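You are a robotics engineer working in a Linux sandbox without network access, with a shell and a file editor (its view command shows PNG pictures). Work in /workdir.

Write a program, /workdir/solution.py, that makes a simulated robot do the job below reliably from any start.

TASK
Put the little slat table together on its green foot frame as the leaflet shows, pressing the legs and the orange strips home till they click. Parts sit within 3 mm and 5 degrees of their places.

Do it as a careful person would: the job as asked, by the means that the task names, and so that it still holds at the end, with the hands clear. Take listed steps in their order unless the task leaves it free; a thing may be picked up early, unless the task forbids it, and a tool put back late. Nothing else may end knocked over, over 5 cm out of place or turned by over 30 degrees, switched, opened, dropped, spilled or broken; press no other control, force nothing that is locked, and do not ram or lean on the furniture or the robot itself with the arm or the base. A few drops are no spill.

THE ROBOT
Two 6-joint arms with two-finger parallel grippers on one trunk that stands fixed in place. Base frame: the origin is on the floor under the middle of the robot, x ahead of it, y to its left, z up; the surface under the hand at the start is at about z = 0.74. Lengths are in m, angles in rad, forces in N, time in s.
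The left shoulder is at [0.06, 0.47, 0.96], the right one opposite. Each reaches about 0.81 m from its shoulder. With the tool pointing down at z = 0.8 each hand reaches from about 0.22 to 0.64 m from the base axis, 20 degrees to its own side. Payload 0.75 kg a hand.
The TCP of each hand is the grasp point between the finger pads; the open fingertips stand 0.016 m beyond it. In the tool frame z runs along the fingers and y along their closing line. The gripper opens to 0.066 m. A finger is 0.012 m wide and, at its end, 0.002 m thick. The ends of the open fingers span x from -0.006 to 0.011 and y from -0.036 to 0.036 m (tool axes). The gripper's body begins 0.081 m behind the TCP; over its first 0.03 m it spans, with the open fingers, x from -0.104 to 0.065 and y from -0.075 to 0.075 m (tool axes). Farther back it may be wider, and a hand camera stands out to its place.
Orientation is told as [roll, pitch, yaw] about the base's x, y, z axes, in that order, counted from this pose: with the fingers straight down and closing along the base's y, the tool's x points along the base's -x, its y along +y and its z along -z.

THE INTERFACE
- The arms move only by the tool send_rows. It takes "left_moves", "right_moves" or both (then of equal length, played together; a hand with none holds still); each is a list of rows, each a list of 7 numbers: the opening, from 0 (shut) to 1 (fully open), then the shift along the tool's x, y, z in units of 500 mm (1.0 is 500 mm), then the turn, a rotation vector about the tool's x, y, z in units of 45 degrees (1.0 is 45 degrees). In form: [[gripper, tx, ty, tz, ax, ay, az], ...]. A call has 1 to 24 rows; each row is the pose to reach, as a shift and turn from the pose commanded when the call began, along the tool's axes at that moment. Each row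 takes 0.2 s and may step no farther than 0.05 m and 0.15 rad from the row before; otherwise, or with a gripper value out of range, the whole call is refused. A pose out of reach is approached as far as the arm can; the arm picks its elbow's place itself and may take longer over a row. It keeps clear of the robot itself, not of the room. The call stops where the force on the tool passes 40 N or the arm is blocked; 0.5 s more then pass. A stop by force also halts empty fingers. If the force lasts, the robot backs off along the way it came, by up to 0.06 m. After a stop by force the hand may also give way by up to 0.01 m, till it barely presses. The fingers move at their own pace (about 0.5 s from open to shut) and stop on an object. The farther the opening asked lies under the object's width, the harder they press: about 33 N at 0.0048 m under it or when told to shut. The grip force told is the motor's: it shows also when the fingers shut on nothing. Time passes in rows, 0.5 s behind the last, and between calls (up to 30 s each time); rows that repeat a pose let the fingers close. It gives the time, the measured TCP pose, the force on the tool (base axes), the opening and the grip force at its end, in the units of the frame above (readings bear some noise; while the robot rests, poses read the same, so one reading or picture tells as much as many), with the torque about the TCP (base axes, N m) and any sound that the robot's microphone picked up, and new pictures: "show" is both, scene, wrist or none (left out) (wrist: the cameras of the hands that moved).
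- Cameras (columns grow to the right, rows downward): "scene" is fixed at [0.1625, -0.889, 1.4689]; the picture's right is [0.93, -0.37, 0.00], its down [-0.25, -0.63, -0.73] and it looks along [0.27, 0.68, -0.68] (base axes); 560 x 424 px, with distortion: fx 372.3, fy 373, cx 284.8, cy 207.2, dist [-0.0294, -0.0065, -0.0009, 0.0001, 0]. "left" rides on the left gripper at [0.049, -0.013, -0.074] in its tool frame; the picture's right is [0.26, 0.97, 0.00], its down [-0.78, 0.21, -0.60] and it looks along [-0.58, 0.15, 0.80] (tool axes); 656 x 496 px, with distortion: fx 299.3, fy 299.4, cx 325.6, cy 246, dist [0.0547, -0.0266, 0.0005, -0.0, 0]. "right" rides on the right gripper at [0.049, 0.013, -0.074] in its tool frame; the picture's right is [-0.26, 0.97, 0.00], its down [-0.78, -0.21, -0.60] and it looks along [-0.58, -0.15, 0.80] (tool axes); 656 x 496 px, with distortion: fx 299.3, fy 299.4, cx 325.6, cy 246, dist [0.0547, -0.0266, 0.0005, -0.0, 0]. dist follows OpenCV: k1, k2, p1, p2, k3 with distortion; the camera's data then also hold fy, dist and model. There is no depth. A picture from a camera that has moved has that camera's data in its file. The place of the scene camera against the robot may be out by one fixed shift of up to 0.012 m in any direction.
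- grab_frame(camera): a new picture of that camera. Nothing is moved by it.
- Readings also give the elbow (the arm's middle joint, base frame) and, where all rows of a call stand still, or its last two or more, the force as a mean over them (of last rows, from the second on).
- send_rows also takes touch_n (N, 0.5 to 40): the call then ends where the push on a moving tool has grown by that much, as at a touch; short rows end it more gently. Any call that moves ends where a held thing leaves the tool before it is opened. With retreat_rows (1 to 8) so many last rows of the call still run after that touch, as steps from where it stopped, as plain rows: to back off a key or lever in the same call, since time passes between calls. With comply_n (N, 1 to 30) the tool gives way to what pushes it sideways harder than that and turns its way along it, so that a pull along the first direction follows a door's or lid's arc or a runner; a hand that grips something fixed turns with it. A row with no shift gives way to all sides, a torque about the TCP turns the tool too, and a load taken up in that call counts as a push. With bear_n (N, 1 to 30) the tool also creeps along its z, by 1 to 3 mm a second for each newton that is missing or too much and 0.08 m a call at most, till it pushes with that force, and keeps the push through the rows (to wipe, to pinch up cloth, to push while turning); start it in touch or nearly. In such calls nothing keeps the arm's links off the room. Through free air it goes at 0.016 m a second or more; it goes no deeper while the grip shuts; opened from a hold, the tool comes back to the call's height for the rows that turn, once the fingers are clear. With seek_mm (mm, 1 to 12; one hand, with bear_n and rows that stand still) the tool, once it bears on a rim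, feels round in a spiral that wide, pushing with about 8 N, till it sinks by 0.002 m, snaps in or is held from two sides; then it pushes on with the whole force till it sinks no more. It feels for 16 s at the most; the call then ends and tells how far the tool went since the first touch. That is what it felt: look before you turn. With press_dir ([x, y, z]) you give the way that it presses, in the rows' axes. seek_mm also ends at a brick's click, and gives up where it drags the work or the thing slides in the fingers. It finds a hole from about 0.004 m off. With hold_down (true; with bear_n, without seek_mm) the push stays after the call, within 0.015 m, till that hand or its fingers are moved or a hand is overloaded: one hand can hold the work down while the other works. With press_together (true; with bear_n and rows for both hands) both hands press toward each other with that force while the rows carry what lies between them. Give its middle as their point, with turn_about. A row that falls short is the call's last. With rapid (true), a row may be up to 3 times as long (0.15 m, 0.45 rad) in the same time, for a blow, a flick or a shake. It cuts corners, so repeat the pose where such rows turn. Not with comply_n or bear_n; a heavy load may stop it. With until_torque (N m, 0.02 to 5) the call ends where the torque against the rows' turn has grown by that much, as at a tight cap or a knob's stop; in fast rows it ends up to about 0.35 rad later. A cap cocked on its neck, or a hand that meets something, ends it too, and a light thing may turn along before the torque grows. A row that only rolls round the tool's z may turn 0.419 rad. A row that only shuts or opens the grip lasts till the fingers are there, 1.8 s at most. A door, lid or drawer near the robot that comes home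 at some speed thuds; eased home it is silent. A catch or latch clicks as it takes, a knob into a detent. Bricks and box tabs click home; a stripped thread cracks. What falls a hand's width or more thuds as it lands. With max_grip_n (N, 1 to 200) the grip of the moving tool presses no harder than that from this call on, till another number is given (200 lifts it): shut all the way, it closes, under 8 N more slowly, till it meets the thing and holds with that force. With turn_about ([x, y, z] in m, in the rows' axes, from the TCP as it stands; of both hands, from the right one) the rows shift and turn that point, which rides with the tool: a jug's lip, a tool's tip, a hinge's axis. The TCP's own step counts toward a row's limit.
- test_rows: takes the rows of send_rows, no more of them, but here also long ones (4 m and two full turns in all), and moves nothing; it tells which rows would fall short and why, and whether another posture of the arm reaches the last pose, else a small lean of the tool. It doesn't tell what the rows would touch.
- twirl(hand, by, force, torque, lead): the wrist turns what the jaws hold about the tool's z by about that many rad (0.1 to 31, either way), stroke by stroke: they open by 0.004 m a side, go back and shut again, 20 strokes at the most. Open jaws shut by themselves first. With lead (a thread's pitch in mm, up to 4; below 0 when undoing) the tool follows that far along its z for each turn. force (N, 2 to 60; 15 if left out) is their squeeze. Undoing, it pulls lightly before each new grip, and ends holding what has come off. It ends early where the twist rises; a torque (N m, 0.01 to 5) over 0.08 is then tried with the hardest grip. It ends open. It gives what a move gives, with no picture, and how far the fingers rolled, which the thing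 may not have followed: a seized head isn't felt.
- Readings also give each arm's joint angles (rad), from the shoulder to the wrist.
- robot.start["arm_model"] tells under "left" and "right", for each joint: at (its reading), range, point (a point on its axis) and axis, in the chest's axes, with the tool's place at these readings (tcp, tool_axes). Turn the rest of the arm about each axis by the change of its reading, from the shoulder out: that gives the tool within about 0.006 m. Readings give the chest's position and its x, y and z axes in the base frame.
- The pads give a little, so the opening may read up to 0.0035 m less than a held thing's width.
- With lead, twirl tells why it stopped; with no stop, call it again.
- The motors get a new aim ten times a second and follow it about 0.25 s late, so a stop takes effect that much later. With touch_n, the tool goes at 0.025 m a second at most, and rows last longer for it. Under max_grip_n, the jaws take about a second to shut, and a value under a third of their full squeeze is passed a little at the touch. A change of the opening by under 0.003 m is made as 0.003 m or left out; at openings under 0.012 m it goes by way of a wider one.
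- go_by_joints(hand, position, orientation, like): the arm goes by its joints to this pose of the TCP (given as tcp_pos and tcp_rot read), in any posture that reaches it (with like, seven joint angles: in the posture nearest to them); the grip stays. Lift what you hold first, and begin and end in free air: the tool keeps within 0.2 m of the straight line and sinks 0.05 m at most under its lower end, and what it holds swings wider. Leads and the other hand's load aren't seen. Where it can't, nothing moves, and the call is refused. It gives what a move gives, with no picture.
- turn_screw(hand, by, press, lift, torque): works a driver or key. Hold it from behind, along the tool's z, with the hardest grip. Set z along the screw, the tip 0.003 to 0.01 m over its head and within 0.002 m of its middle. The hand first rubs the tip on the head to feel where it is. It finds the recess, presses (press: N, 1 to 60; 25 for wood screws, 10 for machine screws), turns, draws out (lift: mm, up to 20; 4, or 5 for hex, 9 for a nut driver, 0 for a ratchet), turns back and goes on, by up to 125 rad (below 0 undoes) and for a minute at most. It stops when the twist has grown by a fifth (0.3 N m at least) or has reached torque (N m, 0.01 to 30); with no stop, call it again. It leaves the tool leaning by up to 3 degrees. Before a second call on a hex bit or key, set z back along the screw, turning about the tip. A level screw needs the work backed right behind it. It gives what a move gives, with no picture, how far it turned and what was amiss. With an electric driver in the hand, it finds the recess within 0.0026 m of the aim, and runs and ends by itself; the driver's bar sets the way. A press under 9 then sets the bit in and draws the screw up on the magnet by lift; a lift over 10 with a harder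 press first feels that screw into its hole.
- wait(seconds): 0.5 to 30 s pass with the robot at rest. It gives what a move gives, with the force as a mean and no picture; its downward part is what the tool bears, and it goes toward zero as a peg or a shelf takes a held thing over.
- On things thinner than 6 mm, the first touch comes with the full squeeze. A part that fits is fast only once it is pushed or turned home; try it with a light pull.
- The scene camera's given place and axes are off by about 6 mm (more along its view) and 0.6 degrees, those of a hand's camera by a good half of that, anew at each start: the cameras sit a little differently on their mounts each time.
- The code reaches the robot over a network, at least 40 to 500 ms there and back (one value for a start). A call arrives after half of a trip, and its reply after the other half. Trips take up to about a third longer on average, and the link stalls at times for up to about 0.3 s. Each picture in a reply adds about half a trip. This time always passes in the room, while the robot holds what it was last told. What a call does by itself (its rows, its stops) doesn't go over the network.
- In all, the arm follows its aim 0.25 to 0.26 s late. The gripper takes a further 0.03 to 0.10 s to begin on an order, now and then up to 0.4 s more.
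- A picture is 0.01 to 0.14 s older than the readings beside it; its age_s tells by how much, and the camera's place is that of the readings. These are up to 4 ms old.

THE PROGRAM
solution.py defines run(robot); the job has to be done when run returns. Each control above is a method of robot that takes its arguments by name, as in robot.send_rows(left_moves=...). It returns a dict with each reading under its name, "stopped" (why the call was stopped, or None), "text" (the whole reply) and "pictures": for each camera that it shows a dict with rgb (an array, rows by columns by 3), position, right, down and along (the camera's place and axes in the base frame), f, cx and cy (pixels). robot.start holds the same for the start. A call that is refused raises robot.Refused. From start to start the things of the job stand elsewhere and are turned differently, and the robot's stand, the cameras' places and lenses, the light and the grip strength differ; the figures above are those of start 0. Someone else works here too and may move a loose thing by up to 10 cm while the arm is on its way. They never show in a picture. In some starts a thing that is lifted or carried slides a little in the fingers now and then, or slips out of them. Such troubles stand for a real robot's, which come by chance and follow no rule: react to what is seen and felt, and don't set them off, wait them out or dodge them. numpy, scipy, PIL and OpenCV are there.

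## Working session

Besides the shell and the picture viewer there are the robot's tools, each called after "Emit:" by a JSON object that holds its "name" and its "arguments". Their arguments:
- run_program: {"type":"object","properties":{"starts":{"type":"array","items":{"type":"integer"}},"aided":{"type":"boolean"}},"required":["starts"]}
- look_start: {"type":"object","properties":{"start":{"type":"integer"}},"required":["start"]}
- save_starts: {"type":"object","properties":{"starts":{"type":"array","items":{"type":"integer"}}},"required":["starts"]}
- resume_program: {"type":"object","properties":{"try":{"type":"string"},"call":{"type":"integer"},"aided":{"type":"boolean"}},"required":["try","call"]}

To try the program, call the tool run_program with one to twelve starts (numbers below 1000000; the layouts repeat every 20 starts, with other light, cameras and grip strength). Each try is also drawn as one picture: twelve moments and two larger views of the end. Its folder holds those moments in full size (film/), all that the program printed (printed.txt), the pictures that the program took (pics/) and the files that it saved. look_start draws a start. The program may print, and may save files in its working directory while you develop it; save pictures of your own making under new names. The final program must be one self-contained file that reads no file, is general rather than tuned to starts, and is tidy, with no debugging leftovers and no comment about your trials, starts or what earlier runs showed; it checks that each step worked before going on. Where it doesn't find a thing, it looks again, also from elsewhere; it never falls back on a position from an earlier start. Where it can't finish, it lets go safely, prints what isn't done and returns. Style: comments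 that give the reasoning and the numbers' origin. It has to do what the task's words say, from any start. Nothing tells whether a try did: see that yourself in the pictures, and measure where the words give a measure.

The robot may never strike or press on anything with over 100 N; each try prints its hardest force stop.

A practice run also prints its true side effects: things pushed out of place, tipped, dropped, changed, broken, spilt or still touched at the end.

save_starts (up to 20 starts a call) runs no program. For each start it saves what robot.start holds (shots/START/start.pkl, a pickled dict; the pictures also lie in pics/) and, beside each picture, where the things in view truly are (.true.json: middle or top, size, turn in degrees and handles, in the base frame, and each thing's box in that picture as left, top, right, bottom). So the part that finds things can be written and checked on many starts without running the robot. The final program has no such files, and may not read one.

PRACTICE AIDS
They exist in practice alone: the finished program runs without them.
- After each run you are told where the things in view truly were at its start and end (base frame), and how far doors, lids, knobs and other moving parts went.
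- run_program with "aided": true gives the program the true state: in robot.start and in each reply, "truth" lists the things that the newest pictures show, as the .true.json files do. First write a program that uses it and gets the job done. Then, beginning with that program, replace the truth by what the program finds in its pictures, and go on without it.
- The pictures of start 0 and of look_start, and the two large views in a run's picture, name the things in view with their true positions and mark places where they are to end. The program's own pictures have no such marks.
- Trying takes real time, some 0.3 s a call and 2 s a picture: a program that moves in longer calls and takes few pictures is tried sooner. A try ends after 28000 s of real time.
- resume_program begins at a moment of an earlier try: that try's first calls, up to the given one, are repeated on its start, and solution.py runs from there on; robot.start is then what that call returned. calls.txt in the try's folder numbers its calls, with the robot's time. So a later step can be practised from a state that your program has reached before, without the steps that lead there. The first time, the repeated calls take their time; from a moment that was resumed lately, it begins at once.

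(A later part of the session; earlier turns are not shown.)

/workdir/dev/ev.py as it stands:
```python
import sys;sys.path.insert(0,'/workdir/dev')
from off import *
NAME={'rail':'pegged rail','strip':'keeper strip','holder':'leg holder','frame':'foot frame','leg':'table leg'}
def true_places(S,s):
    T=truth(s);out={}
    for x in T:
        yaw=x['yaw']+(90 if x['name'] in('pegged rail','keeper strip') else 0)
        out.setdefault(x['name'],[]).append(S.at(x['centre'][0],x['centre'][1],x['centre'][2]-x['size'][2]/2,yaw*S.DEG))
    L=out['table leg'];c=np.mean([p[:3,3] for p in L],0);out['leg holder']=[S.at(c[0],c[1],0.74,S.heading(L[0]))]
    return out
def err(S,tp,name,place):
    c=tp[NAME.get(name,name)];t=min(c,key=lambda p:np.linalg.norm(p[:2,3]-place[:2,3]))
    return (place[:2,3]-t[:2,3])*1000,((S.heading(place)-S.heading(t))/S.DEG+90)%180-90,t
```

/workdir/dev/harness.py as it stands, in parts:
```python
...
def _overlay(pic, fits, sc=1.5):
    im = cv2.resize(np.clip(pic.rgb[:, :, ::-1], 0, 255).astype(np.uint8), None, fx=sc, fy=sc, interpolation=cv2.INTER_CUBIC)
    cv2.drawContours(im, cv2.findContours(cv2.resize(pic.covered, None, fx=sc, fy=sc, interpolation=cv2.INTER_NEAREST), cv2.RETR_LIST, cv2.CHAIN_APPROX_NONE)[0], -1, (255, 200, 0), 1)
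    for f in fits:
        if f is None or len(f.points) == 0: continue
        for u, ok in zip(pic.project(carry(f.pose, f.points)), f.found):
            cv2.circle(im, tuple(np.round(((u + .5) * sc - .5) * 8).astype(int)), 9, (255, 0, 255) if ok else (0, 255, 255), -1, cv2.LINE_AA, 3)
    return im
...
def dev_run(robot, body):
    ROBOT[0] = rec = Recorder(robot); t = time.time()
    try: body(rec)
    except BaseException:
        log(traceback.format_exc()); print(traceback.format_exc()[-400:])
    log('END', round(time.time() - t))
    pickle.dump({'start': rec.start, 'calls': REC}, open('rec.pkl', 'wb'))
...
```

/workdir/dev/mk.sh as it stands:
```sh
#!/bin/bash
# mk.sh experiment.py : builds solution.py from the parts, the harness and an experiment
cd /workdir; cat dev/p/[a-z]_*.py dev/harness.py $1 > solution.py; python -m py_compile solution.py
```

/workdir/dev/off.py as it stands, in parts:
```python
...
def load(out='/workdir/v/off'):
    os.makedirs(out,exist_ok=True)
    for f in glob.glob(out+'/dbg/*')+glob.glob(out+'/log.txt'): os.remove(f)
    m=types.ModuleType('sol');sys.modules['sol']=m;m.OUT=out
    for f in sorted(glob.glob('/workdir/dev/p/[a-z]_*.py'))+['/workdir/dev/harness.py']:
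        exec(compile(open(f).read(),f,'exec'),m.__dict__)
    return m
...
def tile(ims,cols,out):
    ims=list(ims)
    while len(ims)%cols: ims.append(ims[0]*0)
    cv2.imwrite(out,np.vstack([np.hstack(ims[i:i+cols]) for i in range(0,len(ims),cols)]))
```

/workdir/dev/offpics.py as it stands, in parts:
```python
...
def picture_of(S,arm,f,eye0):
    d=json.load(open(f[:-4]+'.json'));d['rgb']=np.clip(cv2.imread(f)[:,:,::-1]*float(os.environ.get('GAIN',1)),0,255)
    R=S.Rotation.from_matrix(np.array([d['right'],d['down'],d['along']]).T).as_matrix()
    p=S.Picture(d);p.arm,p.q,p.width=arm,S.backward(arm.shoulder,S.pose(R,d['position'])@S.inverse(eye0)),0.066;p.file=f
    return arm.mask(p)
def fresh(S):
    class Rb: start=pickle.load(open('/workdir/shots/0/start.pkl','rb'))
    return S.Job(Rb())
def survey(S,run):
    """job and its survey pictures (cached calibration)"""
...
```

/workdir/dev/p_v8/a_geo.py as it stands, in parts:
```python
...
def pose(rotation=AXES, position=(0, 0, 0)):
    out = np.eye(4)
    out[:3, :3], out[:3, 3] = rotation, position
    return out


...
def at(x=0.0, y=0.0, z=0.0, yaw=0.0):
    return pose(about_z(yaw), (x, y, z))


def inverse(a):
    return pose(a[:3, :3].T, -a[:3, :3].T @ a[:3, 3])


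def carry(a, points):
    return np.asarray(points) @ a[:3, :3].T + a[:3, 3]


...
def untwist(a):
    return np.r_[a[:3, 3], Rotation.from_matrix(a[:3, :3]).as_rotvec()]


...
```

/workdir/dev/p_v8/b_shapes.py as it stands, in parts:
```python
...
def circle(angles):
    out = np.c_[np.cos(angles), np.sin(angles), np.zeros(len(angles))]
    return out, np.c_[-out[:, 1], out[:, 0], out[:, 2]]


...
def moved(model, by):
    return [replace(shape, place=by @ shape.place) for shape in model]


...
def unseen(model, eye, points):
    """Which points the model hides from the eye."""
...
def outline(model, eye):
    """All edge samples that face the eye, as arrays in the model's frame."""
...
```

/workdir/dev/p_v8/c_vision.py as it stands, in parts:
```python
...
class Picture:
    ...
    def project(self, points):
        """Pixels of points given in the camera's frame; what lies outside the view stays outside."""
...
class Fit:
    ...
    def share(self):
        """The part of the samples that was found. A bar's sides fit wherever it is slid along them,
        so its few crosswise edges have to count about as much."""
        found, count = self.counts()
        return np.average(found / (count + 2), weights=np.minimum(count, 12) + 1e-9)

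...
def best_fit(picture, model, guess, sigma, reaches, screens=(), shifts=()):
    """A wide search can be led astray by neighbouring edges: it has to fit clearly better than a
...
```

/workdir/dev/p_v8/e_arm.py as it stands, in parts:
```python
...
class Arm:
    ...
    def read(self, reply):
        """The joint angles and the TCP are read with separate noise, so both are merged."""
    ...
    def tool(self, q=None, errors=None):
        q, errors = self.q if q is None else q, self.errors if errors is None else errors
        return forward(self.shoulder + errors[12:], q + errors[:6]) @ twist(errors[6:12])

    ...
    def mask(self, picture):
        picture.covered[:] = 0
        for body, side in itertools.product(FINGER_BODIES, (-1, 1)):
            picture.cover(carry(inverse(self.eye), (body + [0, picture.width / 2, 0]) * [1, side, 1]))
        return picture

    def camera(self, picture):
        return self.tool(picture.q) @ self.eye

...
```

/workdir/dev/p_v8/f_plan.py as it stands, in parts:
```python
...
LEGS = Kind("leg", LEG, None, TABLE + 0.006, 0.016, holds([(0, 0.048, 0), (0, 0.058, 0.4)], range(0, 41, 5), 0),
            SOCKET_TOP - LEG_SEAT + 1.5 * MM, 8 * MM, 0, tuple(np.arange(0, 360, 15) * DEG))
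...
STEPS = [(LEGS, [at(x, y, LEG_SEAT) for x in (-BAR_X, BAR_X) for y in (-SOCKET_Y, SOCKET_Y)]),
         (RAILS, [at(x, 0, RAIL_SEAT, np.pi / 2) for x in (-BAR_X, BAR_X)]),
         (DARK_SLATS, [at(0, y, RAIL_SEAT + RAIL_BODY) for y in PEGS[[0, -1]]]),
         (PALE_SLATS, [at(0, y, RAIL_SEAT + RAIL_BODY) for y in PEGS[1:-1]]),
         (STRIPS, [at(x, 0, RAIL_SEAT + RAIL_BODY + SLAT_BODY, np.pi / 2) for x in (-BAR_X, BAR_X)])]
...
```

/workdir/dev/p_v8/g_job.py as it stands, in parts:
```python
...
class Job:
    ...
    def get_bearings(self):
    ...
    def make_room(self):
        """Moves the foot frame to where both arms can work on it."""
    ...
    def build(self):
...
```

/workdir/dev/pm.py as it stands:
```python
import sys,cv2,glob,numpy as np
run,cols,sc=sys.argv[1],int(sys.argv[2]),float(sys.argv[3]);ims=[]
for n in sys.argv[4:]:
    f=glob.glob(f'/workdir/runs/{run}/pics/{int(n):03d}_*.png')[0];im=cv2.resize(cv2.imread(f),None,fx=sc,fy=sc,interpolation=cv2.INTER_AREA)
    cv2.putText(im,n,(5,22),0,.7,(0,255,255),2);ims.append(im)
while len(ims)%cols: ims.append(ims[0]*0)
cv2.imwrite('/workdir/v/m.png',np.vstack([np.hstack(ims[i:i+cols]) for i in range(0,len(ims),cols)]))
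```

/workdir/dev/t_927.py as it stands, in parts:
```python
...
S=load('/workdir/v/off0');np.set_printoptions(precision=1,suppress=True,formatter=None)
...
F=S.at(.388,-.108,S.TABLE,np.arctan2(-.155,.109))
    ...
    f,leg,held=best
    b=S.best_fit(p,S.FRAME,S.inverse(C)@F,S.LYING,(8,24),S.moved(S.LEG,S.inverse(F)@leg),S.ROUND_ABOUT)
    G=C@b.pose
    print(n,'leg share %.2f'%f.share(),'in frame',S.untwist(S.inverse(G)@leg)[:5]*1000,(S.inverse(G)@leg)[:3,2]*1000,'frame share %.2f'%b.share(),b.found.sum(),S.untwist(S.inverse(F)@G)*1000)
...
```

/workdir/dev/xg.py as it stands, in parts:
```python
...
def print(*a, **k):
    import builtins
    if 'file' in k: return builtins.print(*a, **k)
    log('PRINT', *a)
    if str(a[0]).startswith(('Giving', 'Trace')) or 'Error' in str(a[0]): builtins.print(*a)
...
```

View /workdir/v/m.png

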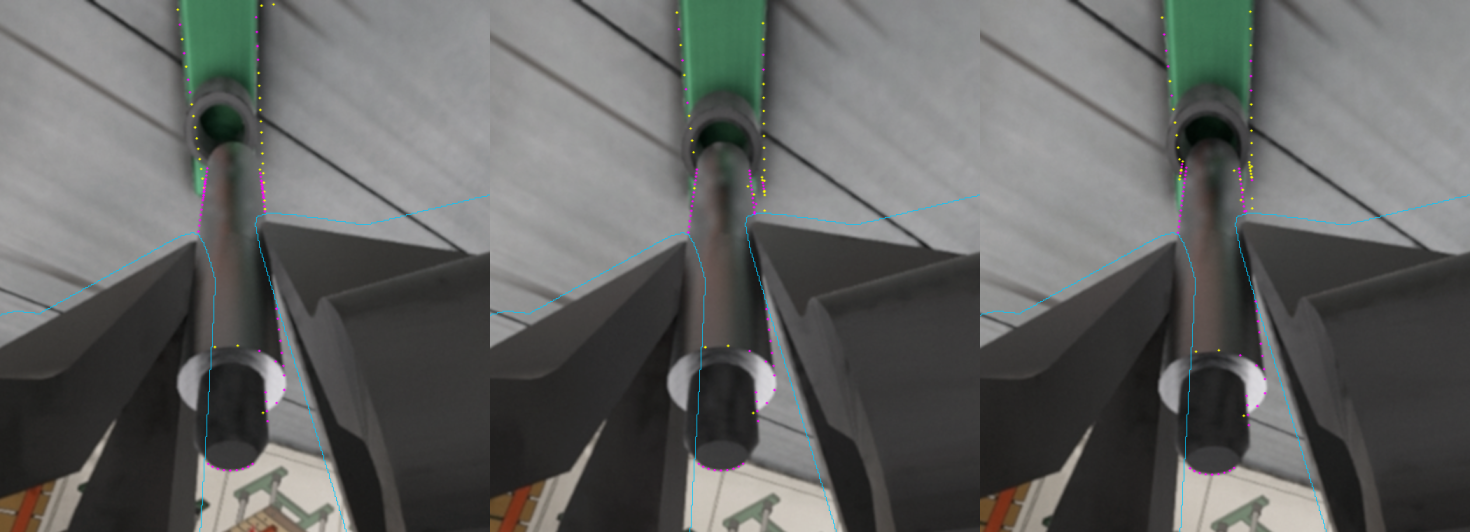

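View /workdir/runs/051_start927/pics/166_right.png

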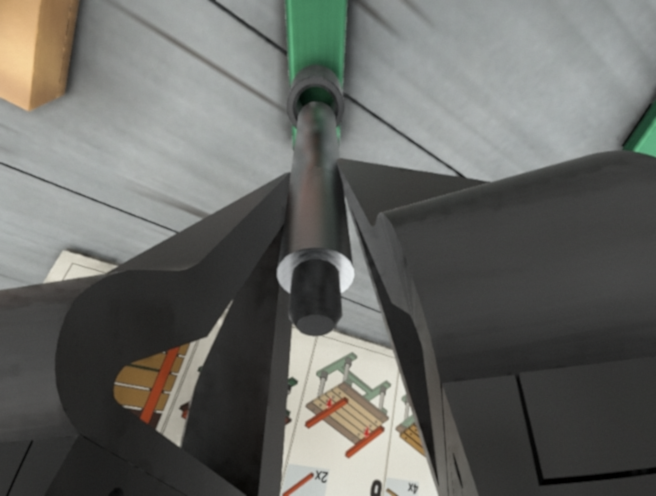

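```bash
cd /workdir && python - <<'E'
s=open('dev/t_927.py').read()
s=s.replace("    b=S.best_fit(p,S.FRAME,S.inverse(C)@F,S.LYING,(8,24),S.moved(S.LEG,S.inverse(F)@leg),S.ROUND_ABOUT)\n",
"""    bs=[S.best_fit(p,S.FRAME,S.inverse(C)@F@S.at(.004,y*.001),S.LYING,(8,),S.moved(S.LEG,S.inverse(F@S.at(.004,y*.001))@leg)) for y in range(-30,12,3)]
    print('    ',[(round(S.untwist(S.inverse(F)@C@b.pose)[1]*1000,1),int(b.found.sum()),len(b.found),round(b.share(),2)) for b in bs])
    b=max(bs,key=lambda b:b.found.sum())
""")
open('dev/t_927.py','w').write(s)
E
python dev/t_927.py 163 166 180 185 213 | sed 's/np.float64//g'; python dev/pm.py 051_start927 3 0.6 128 152 154 >/dev/null; cp v/m.png v/m2.png; python dev/t_927.py 163 166 180 >/dev/null
```

```text
eye shift [ 1.8  3.7  7.  -6.5  0.9  3.2] errors [ -4.1  -6.7   9.  -22.9 -27.7 -46.1  -0.1  -0.2  -0.8  -0.4   0.7  -0.5  -5.4  -0.7   0.6]
     [((-30.9), 12, 71, (0.15)), ((-26.2), 16, 77, (0.19)), ((-23.4), 22, 74, (0.27)), ((-21.4), 23, 71, (0.28)), ((-17.4), 15, 69, (0.24)), ((-14.0), 14, 65, (0.22)), ((-12.0), 15, 62, (0.22)), ((-9.9), 15, 62, (0.2)), ((-5.4), 14, 57, (0.28)), ((-2.8), 17, 59, (0.31)), ((0.5), 14, 58, (0.31)), ((7.3), 20, 57, (0.49)), ((5.5), 17, 48, (0.43)), ((9.0), 15, 48, (0.39))]
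163 leg share 0.77 in frame [92.7 75.4 60.8 16.6 -3.7] [  9.1 -11.7 999.9] frame share 0.28 23 [  4.7 -21.4  -1.   -1.9  -2.6 -13.2]
     [((-29.5), 18, 59, (0.26)), ((-28.0), 15, 56, (0.24)), ((-23.0), 15, 54, (0.22)), ((-19.2), 15, 53, (0.24)), ((-17.9), 9, 50, (0.18)), ((-13.2), 14, 51, (0.26)), ((-13.4), 20, 48, (0.41)), ((-11.9), 14, 40, (0.32)), ((-5.7), 12, 40, (0.32)), ((-2.9), 12, 38, (0.33)), ((-0.3), 11, 38, (0.3)), ((3.0), 9, 35, (0.21)), ((6.2), 6, 36, (0.14)), ((8.9), 6, 47, (0.08))]
166 leg share 0.77 in frame [ 96.   68.7  41.6  -5.  -10.1] [  -8.9   -4.1 1000. ] frame share 0.41 20 [  4.2 -13.4  -0.1   0.    0.9 -26.2]
     [((-29.0), 13, 59, (0.19)), ((-26.7), 14, 56, (0.21)), ((-23.1), 13, 53, (0.2)), ((-18.6), 19, 55, (0.3)), ((-18.1), 16, 54, (0.24)), ((-15.2), 6, 52, (0.11)), ((-13.5), 18, 49, (0.35)), ((-11.6), 20, 46, (0.45)), ((-5.7), 11, 49, (0.19)), ((-2.8), 11, 39, (0.22)), ((0.3), 11, 38, (0.23)), ((3.1), 12, 37, (0.28)), ((6.1), 7, 37, (0.13)), ((9.1), 8, 36, (0.16))]
180 leg share 0.78 in frame [94.9 69.7 36.4 -9.  -4.1] [  -8.3    2.1 1000. ] frame share 0.45 20 [  4.3 -11.6   0.2   0.2  -0.2 -31.9]
     [((-29.6), 17, 56, (0.27)), ((-28.1), 19, 54, (0.34)), ((-24.4), 16, 55, (0.24)), ((-20.0), 11, 52, (0.2)), ((-18.0), 11, 51, (0.21)), ((-16.3), 16, 48, (0.32)), ((-12.7), 22, 46, (0.52)), ((-9.1), 17, 47, (0.37)), ((-5.1), 10, 38, (0.23)), ((-3.0), 10, 37, (0.26)), ((0.0), 8, 35, (0.17)), ((3.1), 7, 36, (0.14)), ((6.0), 8, 44, (0.11)), ((9.0), 9, 65, (0.13))]
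185 leg share 0.76 in frame [ 94.8  64.2  42.1  17.3 -23.1] [ -0.8 -25.2 999.7] frame share 0.52 22 [  4.4 -12.7  -0.1  -0.    0.5 -22.8]
     [((-29.9), 8, 57, (0.13)), ((-25.7), 12, 59, (0.17)), ((-23.7), 15, 57, (0.26)), ((-19.8), 18, 55, (0.26)), ((-18.1), 14, 50, (0.22)), ((-15.5), 12, 50, (0.24)), ((-11.9), 8, 50, (0.12)), ((-10.8), 10, 48, (0.17)), ((-5.8), 8, 48, (0.14)), ((-3.4), 8, 44, (0.17)), ((0.1), 11, 39, (0.26)), ((3.6), 8, 38, (0.21)), ((5.1), 9, 37, (0.21)), ((9.8), 8, 36, (0.16))]
213 leg share 0.77 in frame [ 96.4  80.2  36.2 -38.3  20.2] [-14.7  34.9 999.3] frame share 0.26 18 [  5.6 -19.8   0.   -0.1   0.   -1.4]
```

View /workdir/v/m.png

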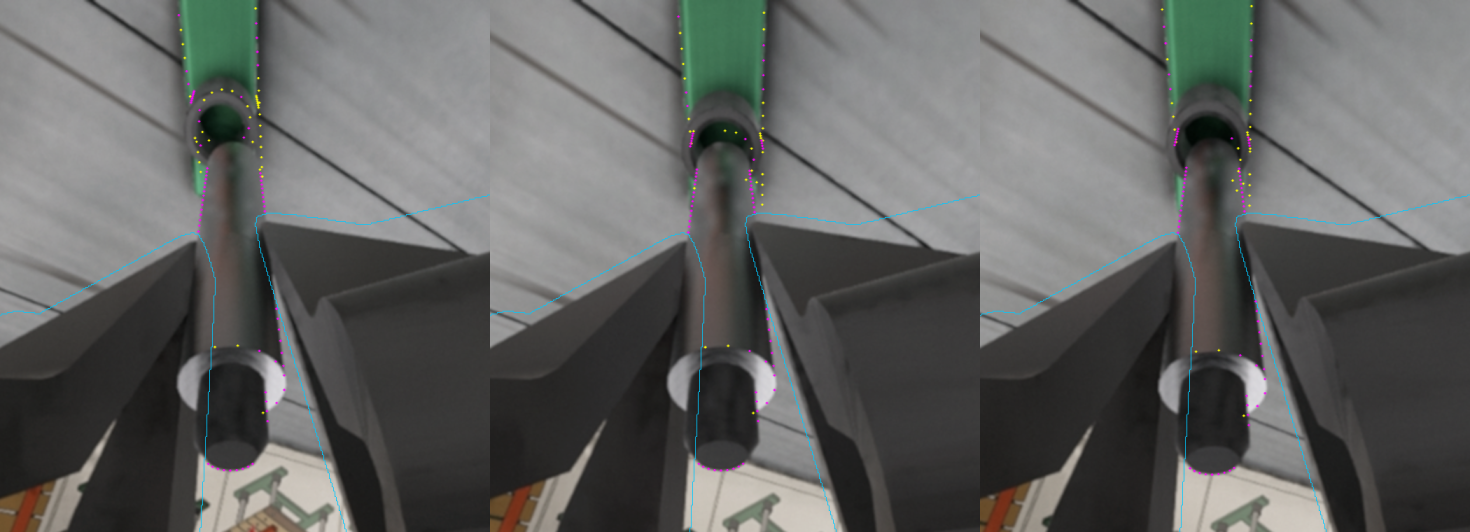

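```bash
cd /workdir && cat > dev/t_927b.py <<'E'
import sys;sys.path.insert(0,'/workdir/dev')
from offpics import *
S=load('/workdir/v/off0');np.set_printoptions(precision=1,suppress=True,formatter=None)
run='051_start927'
job,pics=survey(S,run);arm=job.right;eye0=fresh(S).right.eye
F=S.at(.388,-.108,S.TABLE,np.arctan2(-.155,.109))
ims=[]
for n in (163,166):
    p=picture_of(S,arm,f'/workdir/runs/{run}/pics/{n:03d}_right.png',eye0);p.width=0.015;arm.mask(p)
    C=arm.camera(p)
    for y in (-13,-15,-17,-19):
        G=F@S.at(.0043,y*.001,0,-.02)
        e=S.outline(S.FRAME,S.carry(S.inverse(G),C[:3,3]));free=~S.unseen(S.FRAME,S.carry(S.inverse(G),C[:3,3]),e[0])
        sc=4;im=cv2.resize(np.clip(p.rgb[:,:,::-1]*1.6,0,255).astype(np.uint8),None,fx=sc,fy=sc,interpolation=cv2.INTER_CUBIC)
        for u,c in zip(p.project(S.carry(S.inverse(C)@G,e[0][free])),e[3][free]):
            cv2.circle(im,tuple(np.round(((u+.5)*sc-.5)*8).astype(int)),12,{'hole':(0,255,255),'black':(255,0,255)}.get(c,(255,255,0)),-1,cv2.LINE_AA,3)
        ims.append(im[30*sc:150*sc,272*sc:362*sc])
tile(ims,4,'/workdir/v/m.png')
E
python dev/t_927b.py
```

```text
(no output)
```

View /workdir/v/m.png

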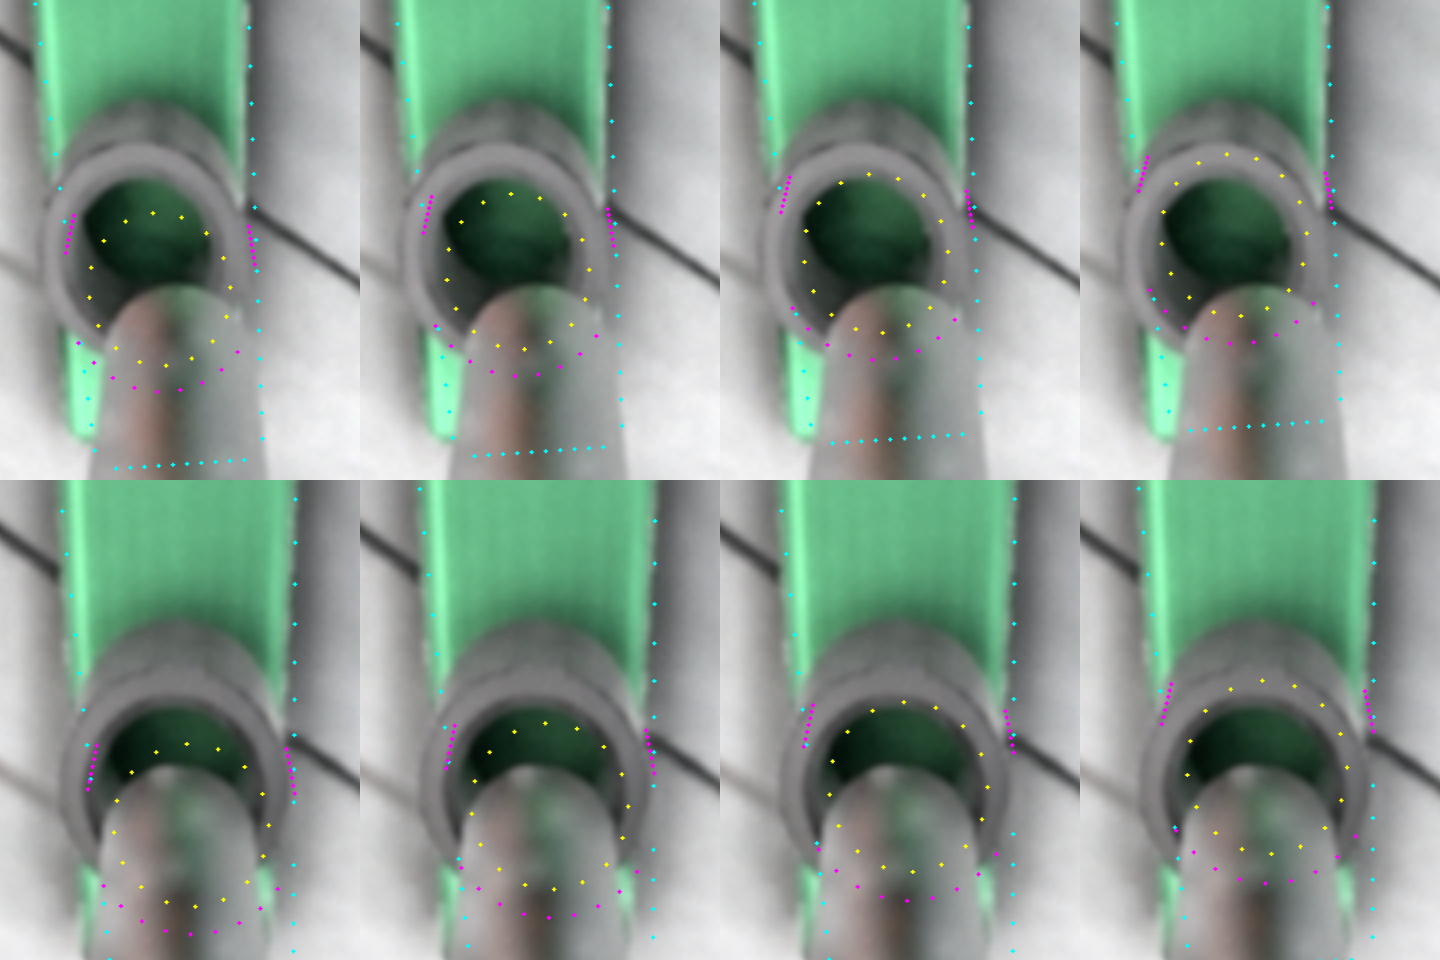

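```bash
cd /workdir && cat > dev/xi.py <<'E'
_run = run
def _legs(robot):
    job = Job(robot)
    job.get_bearings()
    job.make_room()
    del STEPS[1:]
    job.build()
def run(robot): dev_run(robot, _legs)
E
grep -n "STEPS" dev/p/*.py | cut -c1-150; bash dev/mk.sh dev/xi.py
```

```text
dev/p/f_plan.py:90:STEPS = [(LEGS, [at(x, y, LEG_SEAT) for x in (-BAR_X, BAR_X) for y in (-SOCKET_Y, SOCKET_Y)]),
dev/p/f_plan.py:212:    for kind, seats in STEPS[1:]:
dev/p/f_plan.py:237:            sockets = reach_costs(right, tools_for(LEGS, sites[k] @ np.array(STEPS[0][1])))
dev/p/g_job.py:356:        seats = site @ np.array(dict(STEPS)[kind])
dev/p/g_job.py:640:        for kind, seats in STEPS:
dev/p/g_job.py:657:        counts = [(kind, len(seats) - sum(kind is done for done, _ in self.built)) for kind, seats in STEPS]
```

Emit:
{"name": "run_program", "arguments": {"starts": [927]}}

```text
start 927: the program ran to its end; ended at 392 s after 222 calls; force stops 0; side effects: none; picture: runs/052_start927/film.png
truly, at the start (base frame, m): foot frame middle [0.435, -0.07, 0.757], turned -90.0 degrees; pegged rail middle [0.347, -0.526, 0.754], turned -44.0 degrees; pegged rail middle [0.325, -0.307, 0.754], turned -122.0 degrees; dark slat middle [0.417, 0.287, 0.756], turned -8.0 degrees; pale slat middle [0.425, 0.336, 0.756], turned -8.0 degrees; pale slat middle [0.41, 0.237, 0.756], turned -8.0 degrees; pale slat middle [0.403, 0.188, 0.756], turned -8.0 degrees; pale slat middle [0.389, 0.089, 0.756], turned -8.0 degrees; dark slat middle [0.396, 0.138, 0.756], turned -8.0 degrees; table leg middle [0.528, -0.287, 0.797], turned -93.0 degrees; table leg middle [0.525, -0.337, 0.797], turned -93.0 degrees; table leg middle [0.522, -0.387, 0.797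], turned -93.0 degrees; table leg middle [0.519, -0.437, 0.797], turned -93.0 degrees; keeper strip middle [0.518, -0.209, 0.746], turned 90.0 degrees; keeper strip middle [0.64, -0.429, 0.746], turned -151.0 degrees; slat rest middle [0.407, 0.213, 0.746], turned -98.0 degrees
truly, at the end (base frame, m): foot frame middle [0.378, -0.108, 0.757], turned -59.0 degrees; pegged rail middle [0.347, -0.526, 0.754], turned -44.0 degrees; pegged rail middle [0.325, -0.307, 0.754], turned -122.0 degrees; dark slat middle [0.417, 0.287, 0.756], turned -8.0 degrees; pale slat middle [0.425, 0.336, 0.756], turned -8.0 degrees; pale slat middle [0.41, 0.237, 0.756], turned -8.0 degrees; pale slat middle [0.403, 0.188, 0.756], turned -8.0 degrees; pale slat middle [0.389, 0.089, 0.756], turned -8.0 degrees; dark slat middle [0.396, 0.138, 0.756], turned -8.0 degrees; table leg middle [0.369, -0.224, 0.803], turned -75.0 degrees; table leg middle [0.271, -0.061, 0.803], turned -59.0 degrees; table leg middle [0.485, -0.154, 0.803], turned -89.0 degrees; table leg middle [0.388, 0.009, 0.803], turned -73.0 degrees; keeper strip middle [0.533, -0.545, 0.746], turned 105.0 degrees; keeper strip middle [0.64, -0.429, 0.746], turned -151.0 degrees; leg holder middle [0.522, -0.362, 0.753], turned -94.0 degrees
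```

```bash
cd /workdir && cp dev/final_v8.py solution.py; cat runs/052_start927/printed.txt; grep -v "nudge\|push" runs/052_start927/log.txt | cut -c1-220 | sed -n '/laid/,$p' | head -90; grep -n "log(" dev/p/g_job.py | sed -n 1,40p | cut -c1-200
```

```text
#55 laid [-1.0 0.9 0.0 4.2 2.8 -0.2] 
#57 HOLD foot frame 0.8 right [2.0 -87.3] 
#60 look foot frame 161 [62.5 64.3 58.3 66.7] [0.9 0.2 -0.2 0.3 -2.4 0.0] [006]
#62 look foot frame 164 [60.2 66.0 44.3 77.8] [0.9 -0.3 -0.0 -1.0 -3.0 2.2] [007]
#64 look foot frame 168 [55.3 67.6 42.9 55.6] [-0.4 -0.3 -0.5 -0.8 0.2 -0.7] [008]
#67 gripped 21.7 [-0.5 -0.6 0.3 2.5 -2.1 -3.5] 
#70 in hand foot frame 119 [64.6 85.0 44.2 0.0] [-1.1 -0.4 0.1 2.8 -0.9 2.3] [009]
#73 laid [-0.1 -0.6 0.4 -0.6 -4.5 -2.7] 
#75 CHECKPOINT 
#75 HOLD leg 0.5 right [0.5 -174.5] 
#78 look leg 78 [81.0 81.8 73.3 87.9] [1.4 0.5 0.2 1.7 -0.5 0.0] [010]
#80 DRIFT [0.5 0.9 0.1 2.0 -5.9 -3.1] 
#82 look leg 78 [81.6 81.8 73.3 89.7] [-0.3 -0.4 -0.0 0.5 -0.6 0.0] [011]
#84 look leg 78 [77.3 81.8 66.7 84.5] [0.1 0.2 1.1 -1.7 0.3 0.0] [012]
#86 gripped 14.4 [0.6 -0.1 -0.3 3.4 1.0 -2.4] 
#90 in hand leg 53 [77.0 75.0 61.5 92.1] [-0.1 -0.1 -0.4 -2.9 -5.4 0.0] [013]
#90 table 53 [36.2 50.0 48.4 12.5] [-0.7 0.7 0.0 -0.1 0.1 -2.3] [014]
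#92 in hand leg 53 [73.7 75.0 61.5 84.2] [-0.0 -0.0 -0.0 0.6 2.5 0.0] [015]
#92 table 70 [54.2 66.7 47.9 50.0] [0.5 -0.5 -0.1 0.2 0.6 0.5] [016]
#93 hover [0.0 -0.4 -2.2 -2.3 -1.7 -0.5] 
#97 engaged [-0.5 -0.1 6.2 -1.6 -3.9 -0.6] [-1.3 -1.3 1.6] 
#98 in hand leg 53 [77.0 75.0 61.5 92.1] [-0.2 0.0 0.1 2.0 17.1 -0.0] [017]
#98 table 69 [37.2 36.4 37.5 37.5] [-0.2 0.2 -0.2 0.1 0.5 1.3] [018]
#98 holes [-0.2 0.2 -5.8 -0.2 0.2 -5.8] 
#113 spigot 8.4 
#116 SOUND ['heard: snap'] 
#120 CHECKPOINT 
#120 HOLD leg 0.3 right [2.0 -87.3] 
#122 look leg 75 [76.7 72.7 66.7 87.9] [0.4 0.7 -0.2 0.4 -0.6 0.0] [019]
#124 look leg 78 [64.6 66.7 50.0 77.6] [0.5 0.0 0.1 0.0 0.1 0.0] [020]
#126 look leg 69 [77.3 81.8 61.5 88.2] [0.0 -0.2 1.6 -1.4 0.9 0.0] [021]
#128 gripped 14.4 [-1.7 0.0 -1.1 -3.3 3.4 -3.2] 
#131 in hand leg 50 [76.7 75.0 61.5 91.4] [-0.3 -0.2 -0.7 3.1 -14.0 -0.1] [022]
#131 table 63 [38.8 66.7 56.5 11.8] [-0.4 0.6 -0.1 0.2 0.5 4.8] [023]
#135 in hand leg 49 [76.6 75.0 61.5 91.2] [-0.3 0.1 -0.1 1.9 11.9 0.1] [024]
#135 table 54 [41.7 66.7 50.0 25.0] [-0.1 0.9 0.0 -0.2 0.1 -1.6] [025]
#143 hover [-1.0 0.1 -4.0 -8.3 -12.1 -0.4] 
#147 engaged [-0.1 0.2 8.9 -6.8 -5.3 -0.8] [7.5 6.6 -2.3] 
#148 in hand leg 50 [77.9 75.0 61.5 94.3] [-0.2 0.1 0.0 0.2 1.7 0.0] [026]
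#148 table 51 [41.1 66.7 48.6 25.0] [-0.0 0.1 0.1 -0.2 0.2 -0.6] [027]
#148 holes [0.0 -0.1 -9.0 0.0 -0.1 -9.0] 
#152 SOUND ['heard: snap'] 
#156 CHECKPOINT 
#156 HOLD leg 0.2 right [2.0 -87.3] 
#158 look leg 76 [81.2 76.9 72.7 91.4] [0.0 0.8 0.5 -0.1 0.5 -0.0] [028]
#160 look leg 78 [79.8 81.8 66.7 91.4] [0.1 0.4 0.2 -0.3 0.1 -0.0] [029]
#162 look leg 78 [81.7 81.8 66.7 96.6] [0.0 -0.2 0.3 0.5 -0.5 0.0] [030]
#164 gripped 14.4 [0.7 -0.1 -0.2 5.8 0.6 0.3] 
#167 in hand leg 51 [76.8 75.0 61.5 91.7] [-0.2 -0.1 -0.2 -8.1 0.3 0.0] [031]
#167 table 169 [64.6 87.0 56.7 50.0] [0.6 -1.6 0.7 3.0 -1.7 5.8] [032]
#169 in hand leg 51 [64.0 50.0 38.5 94.4] [-0.1 -0.0 0.4 -0.5 -4.5 0.0] [033]
#169 table 155 [65.5 84.5 55.7 56.2] [0.2 -0.3 -0.1 0.7 -0.0 0.9] [034]
#171 hover [0.7 0.5 -3.8 10.6 2.4 5.0] 
#175 engaged [-0.6 0.6 7.7 9.0 0.7 4.2] [0.0 -0.8 1.6] 
#176 in hand leg 51 [73.9 75.0 53.8 91.7] [0.0 0.0 -0.3 1.9 2.9 -0.0] [035]
#176 table 145 [65.2 78.9 54.2 62.5] [0.1 -0.1 0.5 0.6 -1.3 0.6] [036]
#176 holes [0.3 -0.4 -8.7 0.3 -0.4 -8.7] 
#187 spigot 8.4 
#190 SOUND ['heard: snap'] 
#194 CHECKPOINT 
#194 HOLD leg 0.1 right [3.4 0.0] 
#196 look leg 79 [74.2 75.0 66.7 81.0] [-0.5 1.1 0.3 2.1 -0.1 -0.0] [037]
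#198 look leg 77 [76.5 83.3 61.5 84.5] [-0.3 -0.1 0.3 -0.5 -0.0 0.0] [038]
#200 look leg 73 [78.9 81.8 61.5 92.7] [-0.0 0.1 0.2 -2.1 0.9 -0.0] [039]
#203 gripped 14.4 [-0.1 -0.7 1.4 4.6 -0.2 1.1] 
#206 in hand leg 48 [73.8 66.7 58.3 90.9] [0.8 -0.1 0.8 -10.8 8.1 0.0] [040]
#206 table 140 [70.4 81.6 61.8 67.9] [-1.6 1.0 0.7 -3.3 6.0 -3.1] [041]
#208 in hand leg 47 [72.5 77.8 58.3 81.2] [-0.2 -0.0 0.3 -1.6 -2.9 -0.0] [042]
#208 table 154 [67.6 71.8 58.3 72.6] [0.2 -0.3 -0.3 0.3 -1.2 -2.1] [043]
#209 hover [0.2 -0.4 -3.6 -4.3 4.5 2.1] 
#213 engaged [-2.1 0.6 5.7 -2.2 6.6 -1.8] [-0.3 0.0 1.9] 
#214 in hand leg 49 [75.0 77.8 50.0 94.1] [-0.2 0.0 0.4 7.6 31.2 -0.1] [044]
#214 table 164 [57.8 61.9 36.5 75.0] [-0.2 -0.1 0.2 0.0 0.4 1.6] [045]
#214 holes [0.1 0.1 -5.6 0.1 0.1 -5.6] 
#219 SOUND ['heard: snap'] 
#222 CHECKPOINT 
#222 END 460 
34:    log("face", np.nanmedian(brightness(colours(0, 0)) - (brightness(colours(-0.0065, 0)) + brightness(colours(0.0065, 0))) / 2) * 100, np.nanmedian(green(colours(0, 4 * MM))) * 100)
147:            log("search", kind.name, round(score, 2), place[:2, 3] * 1000, round(heading(place) / DEG), len(sightings))
158:        log("top", top=top)
163:        log("errors", [arm.errors * 1000 for arm in self.arms])
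192:                log("top", top=top)
223:            log("leaning", len(pictures), untwist(middle) * 1000, len(sightings))
239:        log("kinds", [(bool(s[3].kind.upright), int(s[2].found.sum()), round(s[2].share(), 2)) for s in sightings])
244:        log("again", wanted.kind.name, "(back)" if wanted.kind is ON_BACK else "(side)" if wanted.kind.upright else "", untwist(place) * 1000, pic=(picture, fit))
262:        log("look", thing.kind.name, len(fit.found), np.r_[fit.share(), fit.shares()] * 100, untwist(inverse(thing.place) @ camera @ fit.pose) * 1000, pic=(picture, fit))
289:        log("gripped", round(arm.width * 1000, 1), arm.miss(goal(0)) * 1000)
333:        log("laid", arm.miss(place, thing.held) * 1000)
350:        log("HOLD", things[0].kind.name, round(best[0], 1), *((best[1][0].side, untwist(best[1][2] @ inverse(pose(FINGERS_DOWN)))[[0, 4]] * 1000) if best[1] else ()))
374:                log("TROUBLE", trouble)
423:                    log("TROUBLE", trouble)
442:                log("TROUBLE", trouble)
460:        log("SITE", self.frame.place[:2, 3] * 1000, heading(self.frame.place) / DEG, self.site[:2, 3] * 1000, heading(self.site) / DEG, [t.kind.name for t in in_way])
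477:        log("in hand", kind.name, len(fit.found), np.r_[fit.share(), fit.shares()] * 100, untwist(inverse(thing.held @ pivot) @ held @ pivot) * 1000, pic=(picture, fit))
490:        log("table", len(fit.found), np.r_[fit.share(), fit.shares()] * 100, untwist(inverse(before) @ camera @ fit.pose) * 1000, pic=(picture, fit))
520:            log("hover", arm.miss(goal(0), thing.held) * 1000)
524:                log("engaged", arm.miss(goal(0), thing.held) * 1000, arm.force)
527:                log("holes", holes.ravel() * 1000)
564:            log("spigot", round(arm.width * 1000, 1))
581:        log("sits", kind.name, len(fit.found), np.r_[fit.share(), fit.shares()] * 100, off.ravel() * 1000, pic=(picture, fit))
629:                log("TROUBLE not home")
632:                log("TROUBLE", trouble)
```

```bash
cd /workdir && grep -c "leg does not go\|leg: it is not right\|Fitting a leg" runs/*/printed.txt | grep -v ":0" ; ls -d runs/*/ | wc -l; echo; for r in 040 041 042 043 044 045 046 047 051; do ls -d runs/${r}_* 2>/dev/null | wc -l; done | tr '\n' ' '; echo; grep -h "Fitting a leg" runs/0[345]*/printed.txt | cut -c1-110 | sort | uniq -c; echo; grep -l "Giving up" runs/0[345]*/printed.txt | while read f; do echo $f $(grep "Giving up" $f | cut -c1-140); done; ls runs/*/rec.pkl | wc -l; nproc; df -h /workdir | tail -1
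```

```text
runs/023_start418/printed.txt:1
runs/033_start611/printed.txt:1
runs/035_start809/printed.txt:1
runs/051_start927/printed.txt:3
178

1 6 1 1 1 1 12 1 12 
      1 Fitting a leg: it is not right down on its seat.
      3 Fitting a leg: the leg does not go onto its seat.
      1 Fitting a leg: the leg is not where it was.

runs/030_start510/printed.txt Giving up: not all parts of the kit are to be seen. Not fitted: 4 x leg, 2 x rail, 2 x dark slat, 4 x pale slat, 2 x strip.
runs/030_start515/printed.txt Giving up: the strip cannot be brought within reach. Not fitted: 2 x strip.
runs/030_start519/printed.txt Giving up: not all parts of the kit are to be seen. Not fitted: 4 x leg, 2 x rail, 2 x dark slat, 4 x pale slat, 2 x strip.
runs/033_start615/printed.txt Giving up: the strip cannot be brought within reach. Not fitted: 2 x strip.
runs/034_start715/printed.txt Giving up: the rail cannot be brought within reach. Not fitted: 1 x rail, 2 x dark slat, 4 x pale slat, 2 x strip.
runs/035_start809/printed.txt Giving up: the rail is nowhere to be seen. Not fitted: 2 x rail, 2 x dark slat, 4 x pale slat, 2 x strip.
runs/036_start825/printed.txt Giving up: the rail is nowhere to be seen. Not fitted: 2 x rail, 2 x dark slat, 4 x pale slat, 2 x strip.
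runs/036_start829/printed.txt Giving up: the rail is nowhere to be seen. Not fitted: 1 x rail, 2 x dark slat, 4 x pale slat, 2 x strip.
runs/036_start835/printed.txt Giving up: the left arm stopped: out of reach. Not fitted: 1 x dark slat, 4 x pale slat, 2 x strip.
runs/036_start836/printed.txt Giving up: the dark slat is nowhere to be seen. Not fitted: 1 x dark slat, 4 x pale slat, 2 x strip.
runs/041_start841/printed.txt Giving up: the dark slat cannot be brought within reach. Not fitted: 1 x dark slat, 4 x pale slat, 2 x strip.
runs/041_start850/printed.txt Giving up: the dark slat could not be fitted. Not fitted: 1 x dark slat, 4 x pale slat, 2 x strip.
runs/041_start853/printed.txt Giving up: a pale slat has rolled over and could not be set right. Not fitted: 3 x pale slat, 2 x strip.
runs/046_start907/printed.txt Giving up: the pale slat is nowhere to be seen. Not fitted: 1 x pale slat, 2 x strip.
runs/046_start915/printed.txt Giving up: the strip is nowhere to be seen. Not fitted: 1 x strip.
77
2
/dev/vda        252G   19G   64G  23% /
```

```bash
cd /workdir && cat > dev/t_927c.py <<'E'
import sys;sys.path.insert(0,'/workdir/dev')
from offpics import *
S=load('/workdir/v/off0');np.set_printoptions(precision=1,suppress=True,formatter=None)
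run='051_start927'
job,pics=survey(S,run);arm=job.right;eye0=fresh(S).right.eye
F=S.at(.378,-.108,S.TABLE,-59*S.DEG);sock=S.at(.095,.068,.012)
ims=[]
for n in map(int,sys.argv[1:]):
    p=picture_of(S,arm,f'/workdir/runs/{run}/pics/{n:03d}_right.png',eye0);p.width=0.015;arm.mask(p)
    C=arm.camera(p);T=arm.tool(p.q);best=None
    for hold,c in S.LEGS.holds:
        held=S.inverse(hold)
        if np.degrees(np.arccos((T@held)[2,2]))<4:
            pivot=S.at(*S.carry(S.inverse(held),S.PAD-[0,0,.003]))
            f=S.best_fit(p,S.moved(S.LEG,S.inverse(pivot)),S.inverse(arm.eye)@held@pivot,S.IN_HAND,(3,10,32),shifts=S.UP_AND_DOWN)
            if best is None or f.share()>best[0].share(): best=(f,C@f.pose@S.inverse(pivot),held)
    f,leg,held=best
    print(n,'leg foot from socket of F',(S.inverse(F@sock)@leg)[:3,3]*1000)
    for sg,reaches,name in ((S.LYING,(8,24),'first'),(S.JUST_SEEN,(4,12),'later')):
        out=[]
        for y in (-6,-3,0,3,6):
            G=F@S.at(0,y*.001)
            b=S.best_fit(p,S.FRAME,S.inverse(C)@G,sg,reaches,S.moved(S.LEG,S.inverse(G)@leg),S.ROUND_ABOUT)
            o=(S.inverse(F@sock)@C@b.pose@sock)[:2,3]*1000
            out.append('%+d:(%.1f %.1f) %.2f %d/%d'%(y,*o,b.share(),b.found.sum(),len(b.found)))
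            if y==0 and name=='first': ims.append(S._overlay(p,[f,b],4)[0:720,1080:1480])
        print('   ',name,' | '.join(out))
tile(ims[:4],4,'/workdir/v/m.png')
E
python dev/t_927c.py 163 166 180 185 199
```

```text
163 leg foot from socket of F [ 4.4  0.4 47.9]
    first -6:(8.2 -2.9) 0.33 33/74 | -3:(8.4 -2.8) 0.37 33/70 | +0:(7.9 0.9) 0.36 35/72 | +3:(8.2 1.9) 0.31 30/72 | +6:(8.3 6.0) 0.25 24/69
    later -6:(2.5 -5.5) 0.21 13/65 | -3:(5.2 0.1) 0.29 13/65 | +0:(5.2 -0.1) 0.28 13/67 | +3:(5.2 1.8) 0.27 13/63 | +6:(4.5 6.0) 0.33 15/63
166 leg foot from socket of F [ 8.1  0.5 29.4]
    first -6:(8.3 -4.1) 0.25 19/60 | -3:(8.3 -2.7) 0.25 18/61 | +0:(8.1 2.7) 0.26 18/59 | +3:(7.8 2.0) 0.30 16/48 | +6:(3.2 8.2) 0.24 10/40
    later -6:(4.6 -1.6) 0.26 12/52 | -3:(3.5 -3.6) 0.24 13/56 | +0:(8.1 3.4) 0.29 17/49 | +3:(7.4 1.4) 0.30 15/50 | +6:(7.1 5.7) 0.19 9/42
180 leg foot from socket of F [ 7.3  2.7 24.6]
    first -6:(8.2 -3.8) 0.33 22/55 | -3:(8.3 -2.5) 0.35 24/57 | +0:(8.1 2.9) 0.32 22/57 | +3:(8.3 3.5) 0.34 21/53 | +6:(8.3 3.8) 0.40 22/48
    later -6:(5.8 -11.9) 0.22 11/52 | -3:(2.6 -4.3) 0.21 11/53 | +0:(2.8 -1.7) 0.18 9/53 | +3:(4.4 -1.1) 0.22 10/52 | +6:(7.4 5.7) 0.16 7/48
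185 leg foot from socket of F [ 7. -3. 30.]
    first -6:(8.0 -2.7) 0.30 20/57 | -3:(8.1 -2.7) 0.31 20/56 | +0:(8.1 4.9) 0.31 16/46 | +3:(7.9 3.7) 0.35 18/49 | +6:(4.9 0.5) 0.26 11/45
    later -6:(2.3 -6.0) 0.22 10/53 | -3:(1.6 -3.2) 0.25 11/50 | +0:(7.6 4.0) 0.37 18/48 | +3:(7.2 1.8) 0.40 17/48 | +6:(7.7 10.2) 0.28 14/40
199 leg foot from socket of F [ 7.6  4.5 24.2]
    first -6:(8.1 -3.9) 0.34 23/57 | -3:(8.3 -2.6) 0.34 22/56 | +0:(8.1 3.5) 0.33 22/57 | +3:(8.1 4.7) 0.28 18/56 | +6:(1.8 7.0) 0.24 10/42
    later -6:(5.4 -5.9) 0.29 14/53 | -3:(4.4 -1.8) 0.30 14/52 | +0:(4.7 -4.7) 0.27 13/53 | +3:(4.5 -1.4) 0.26 12/51 | +6:(0.6 6.1) 0.09 4/41
```

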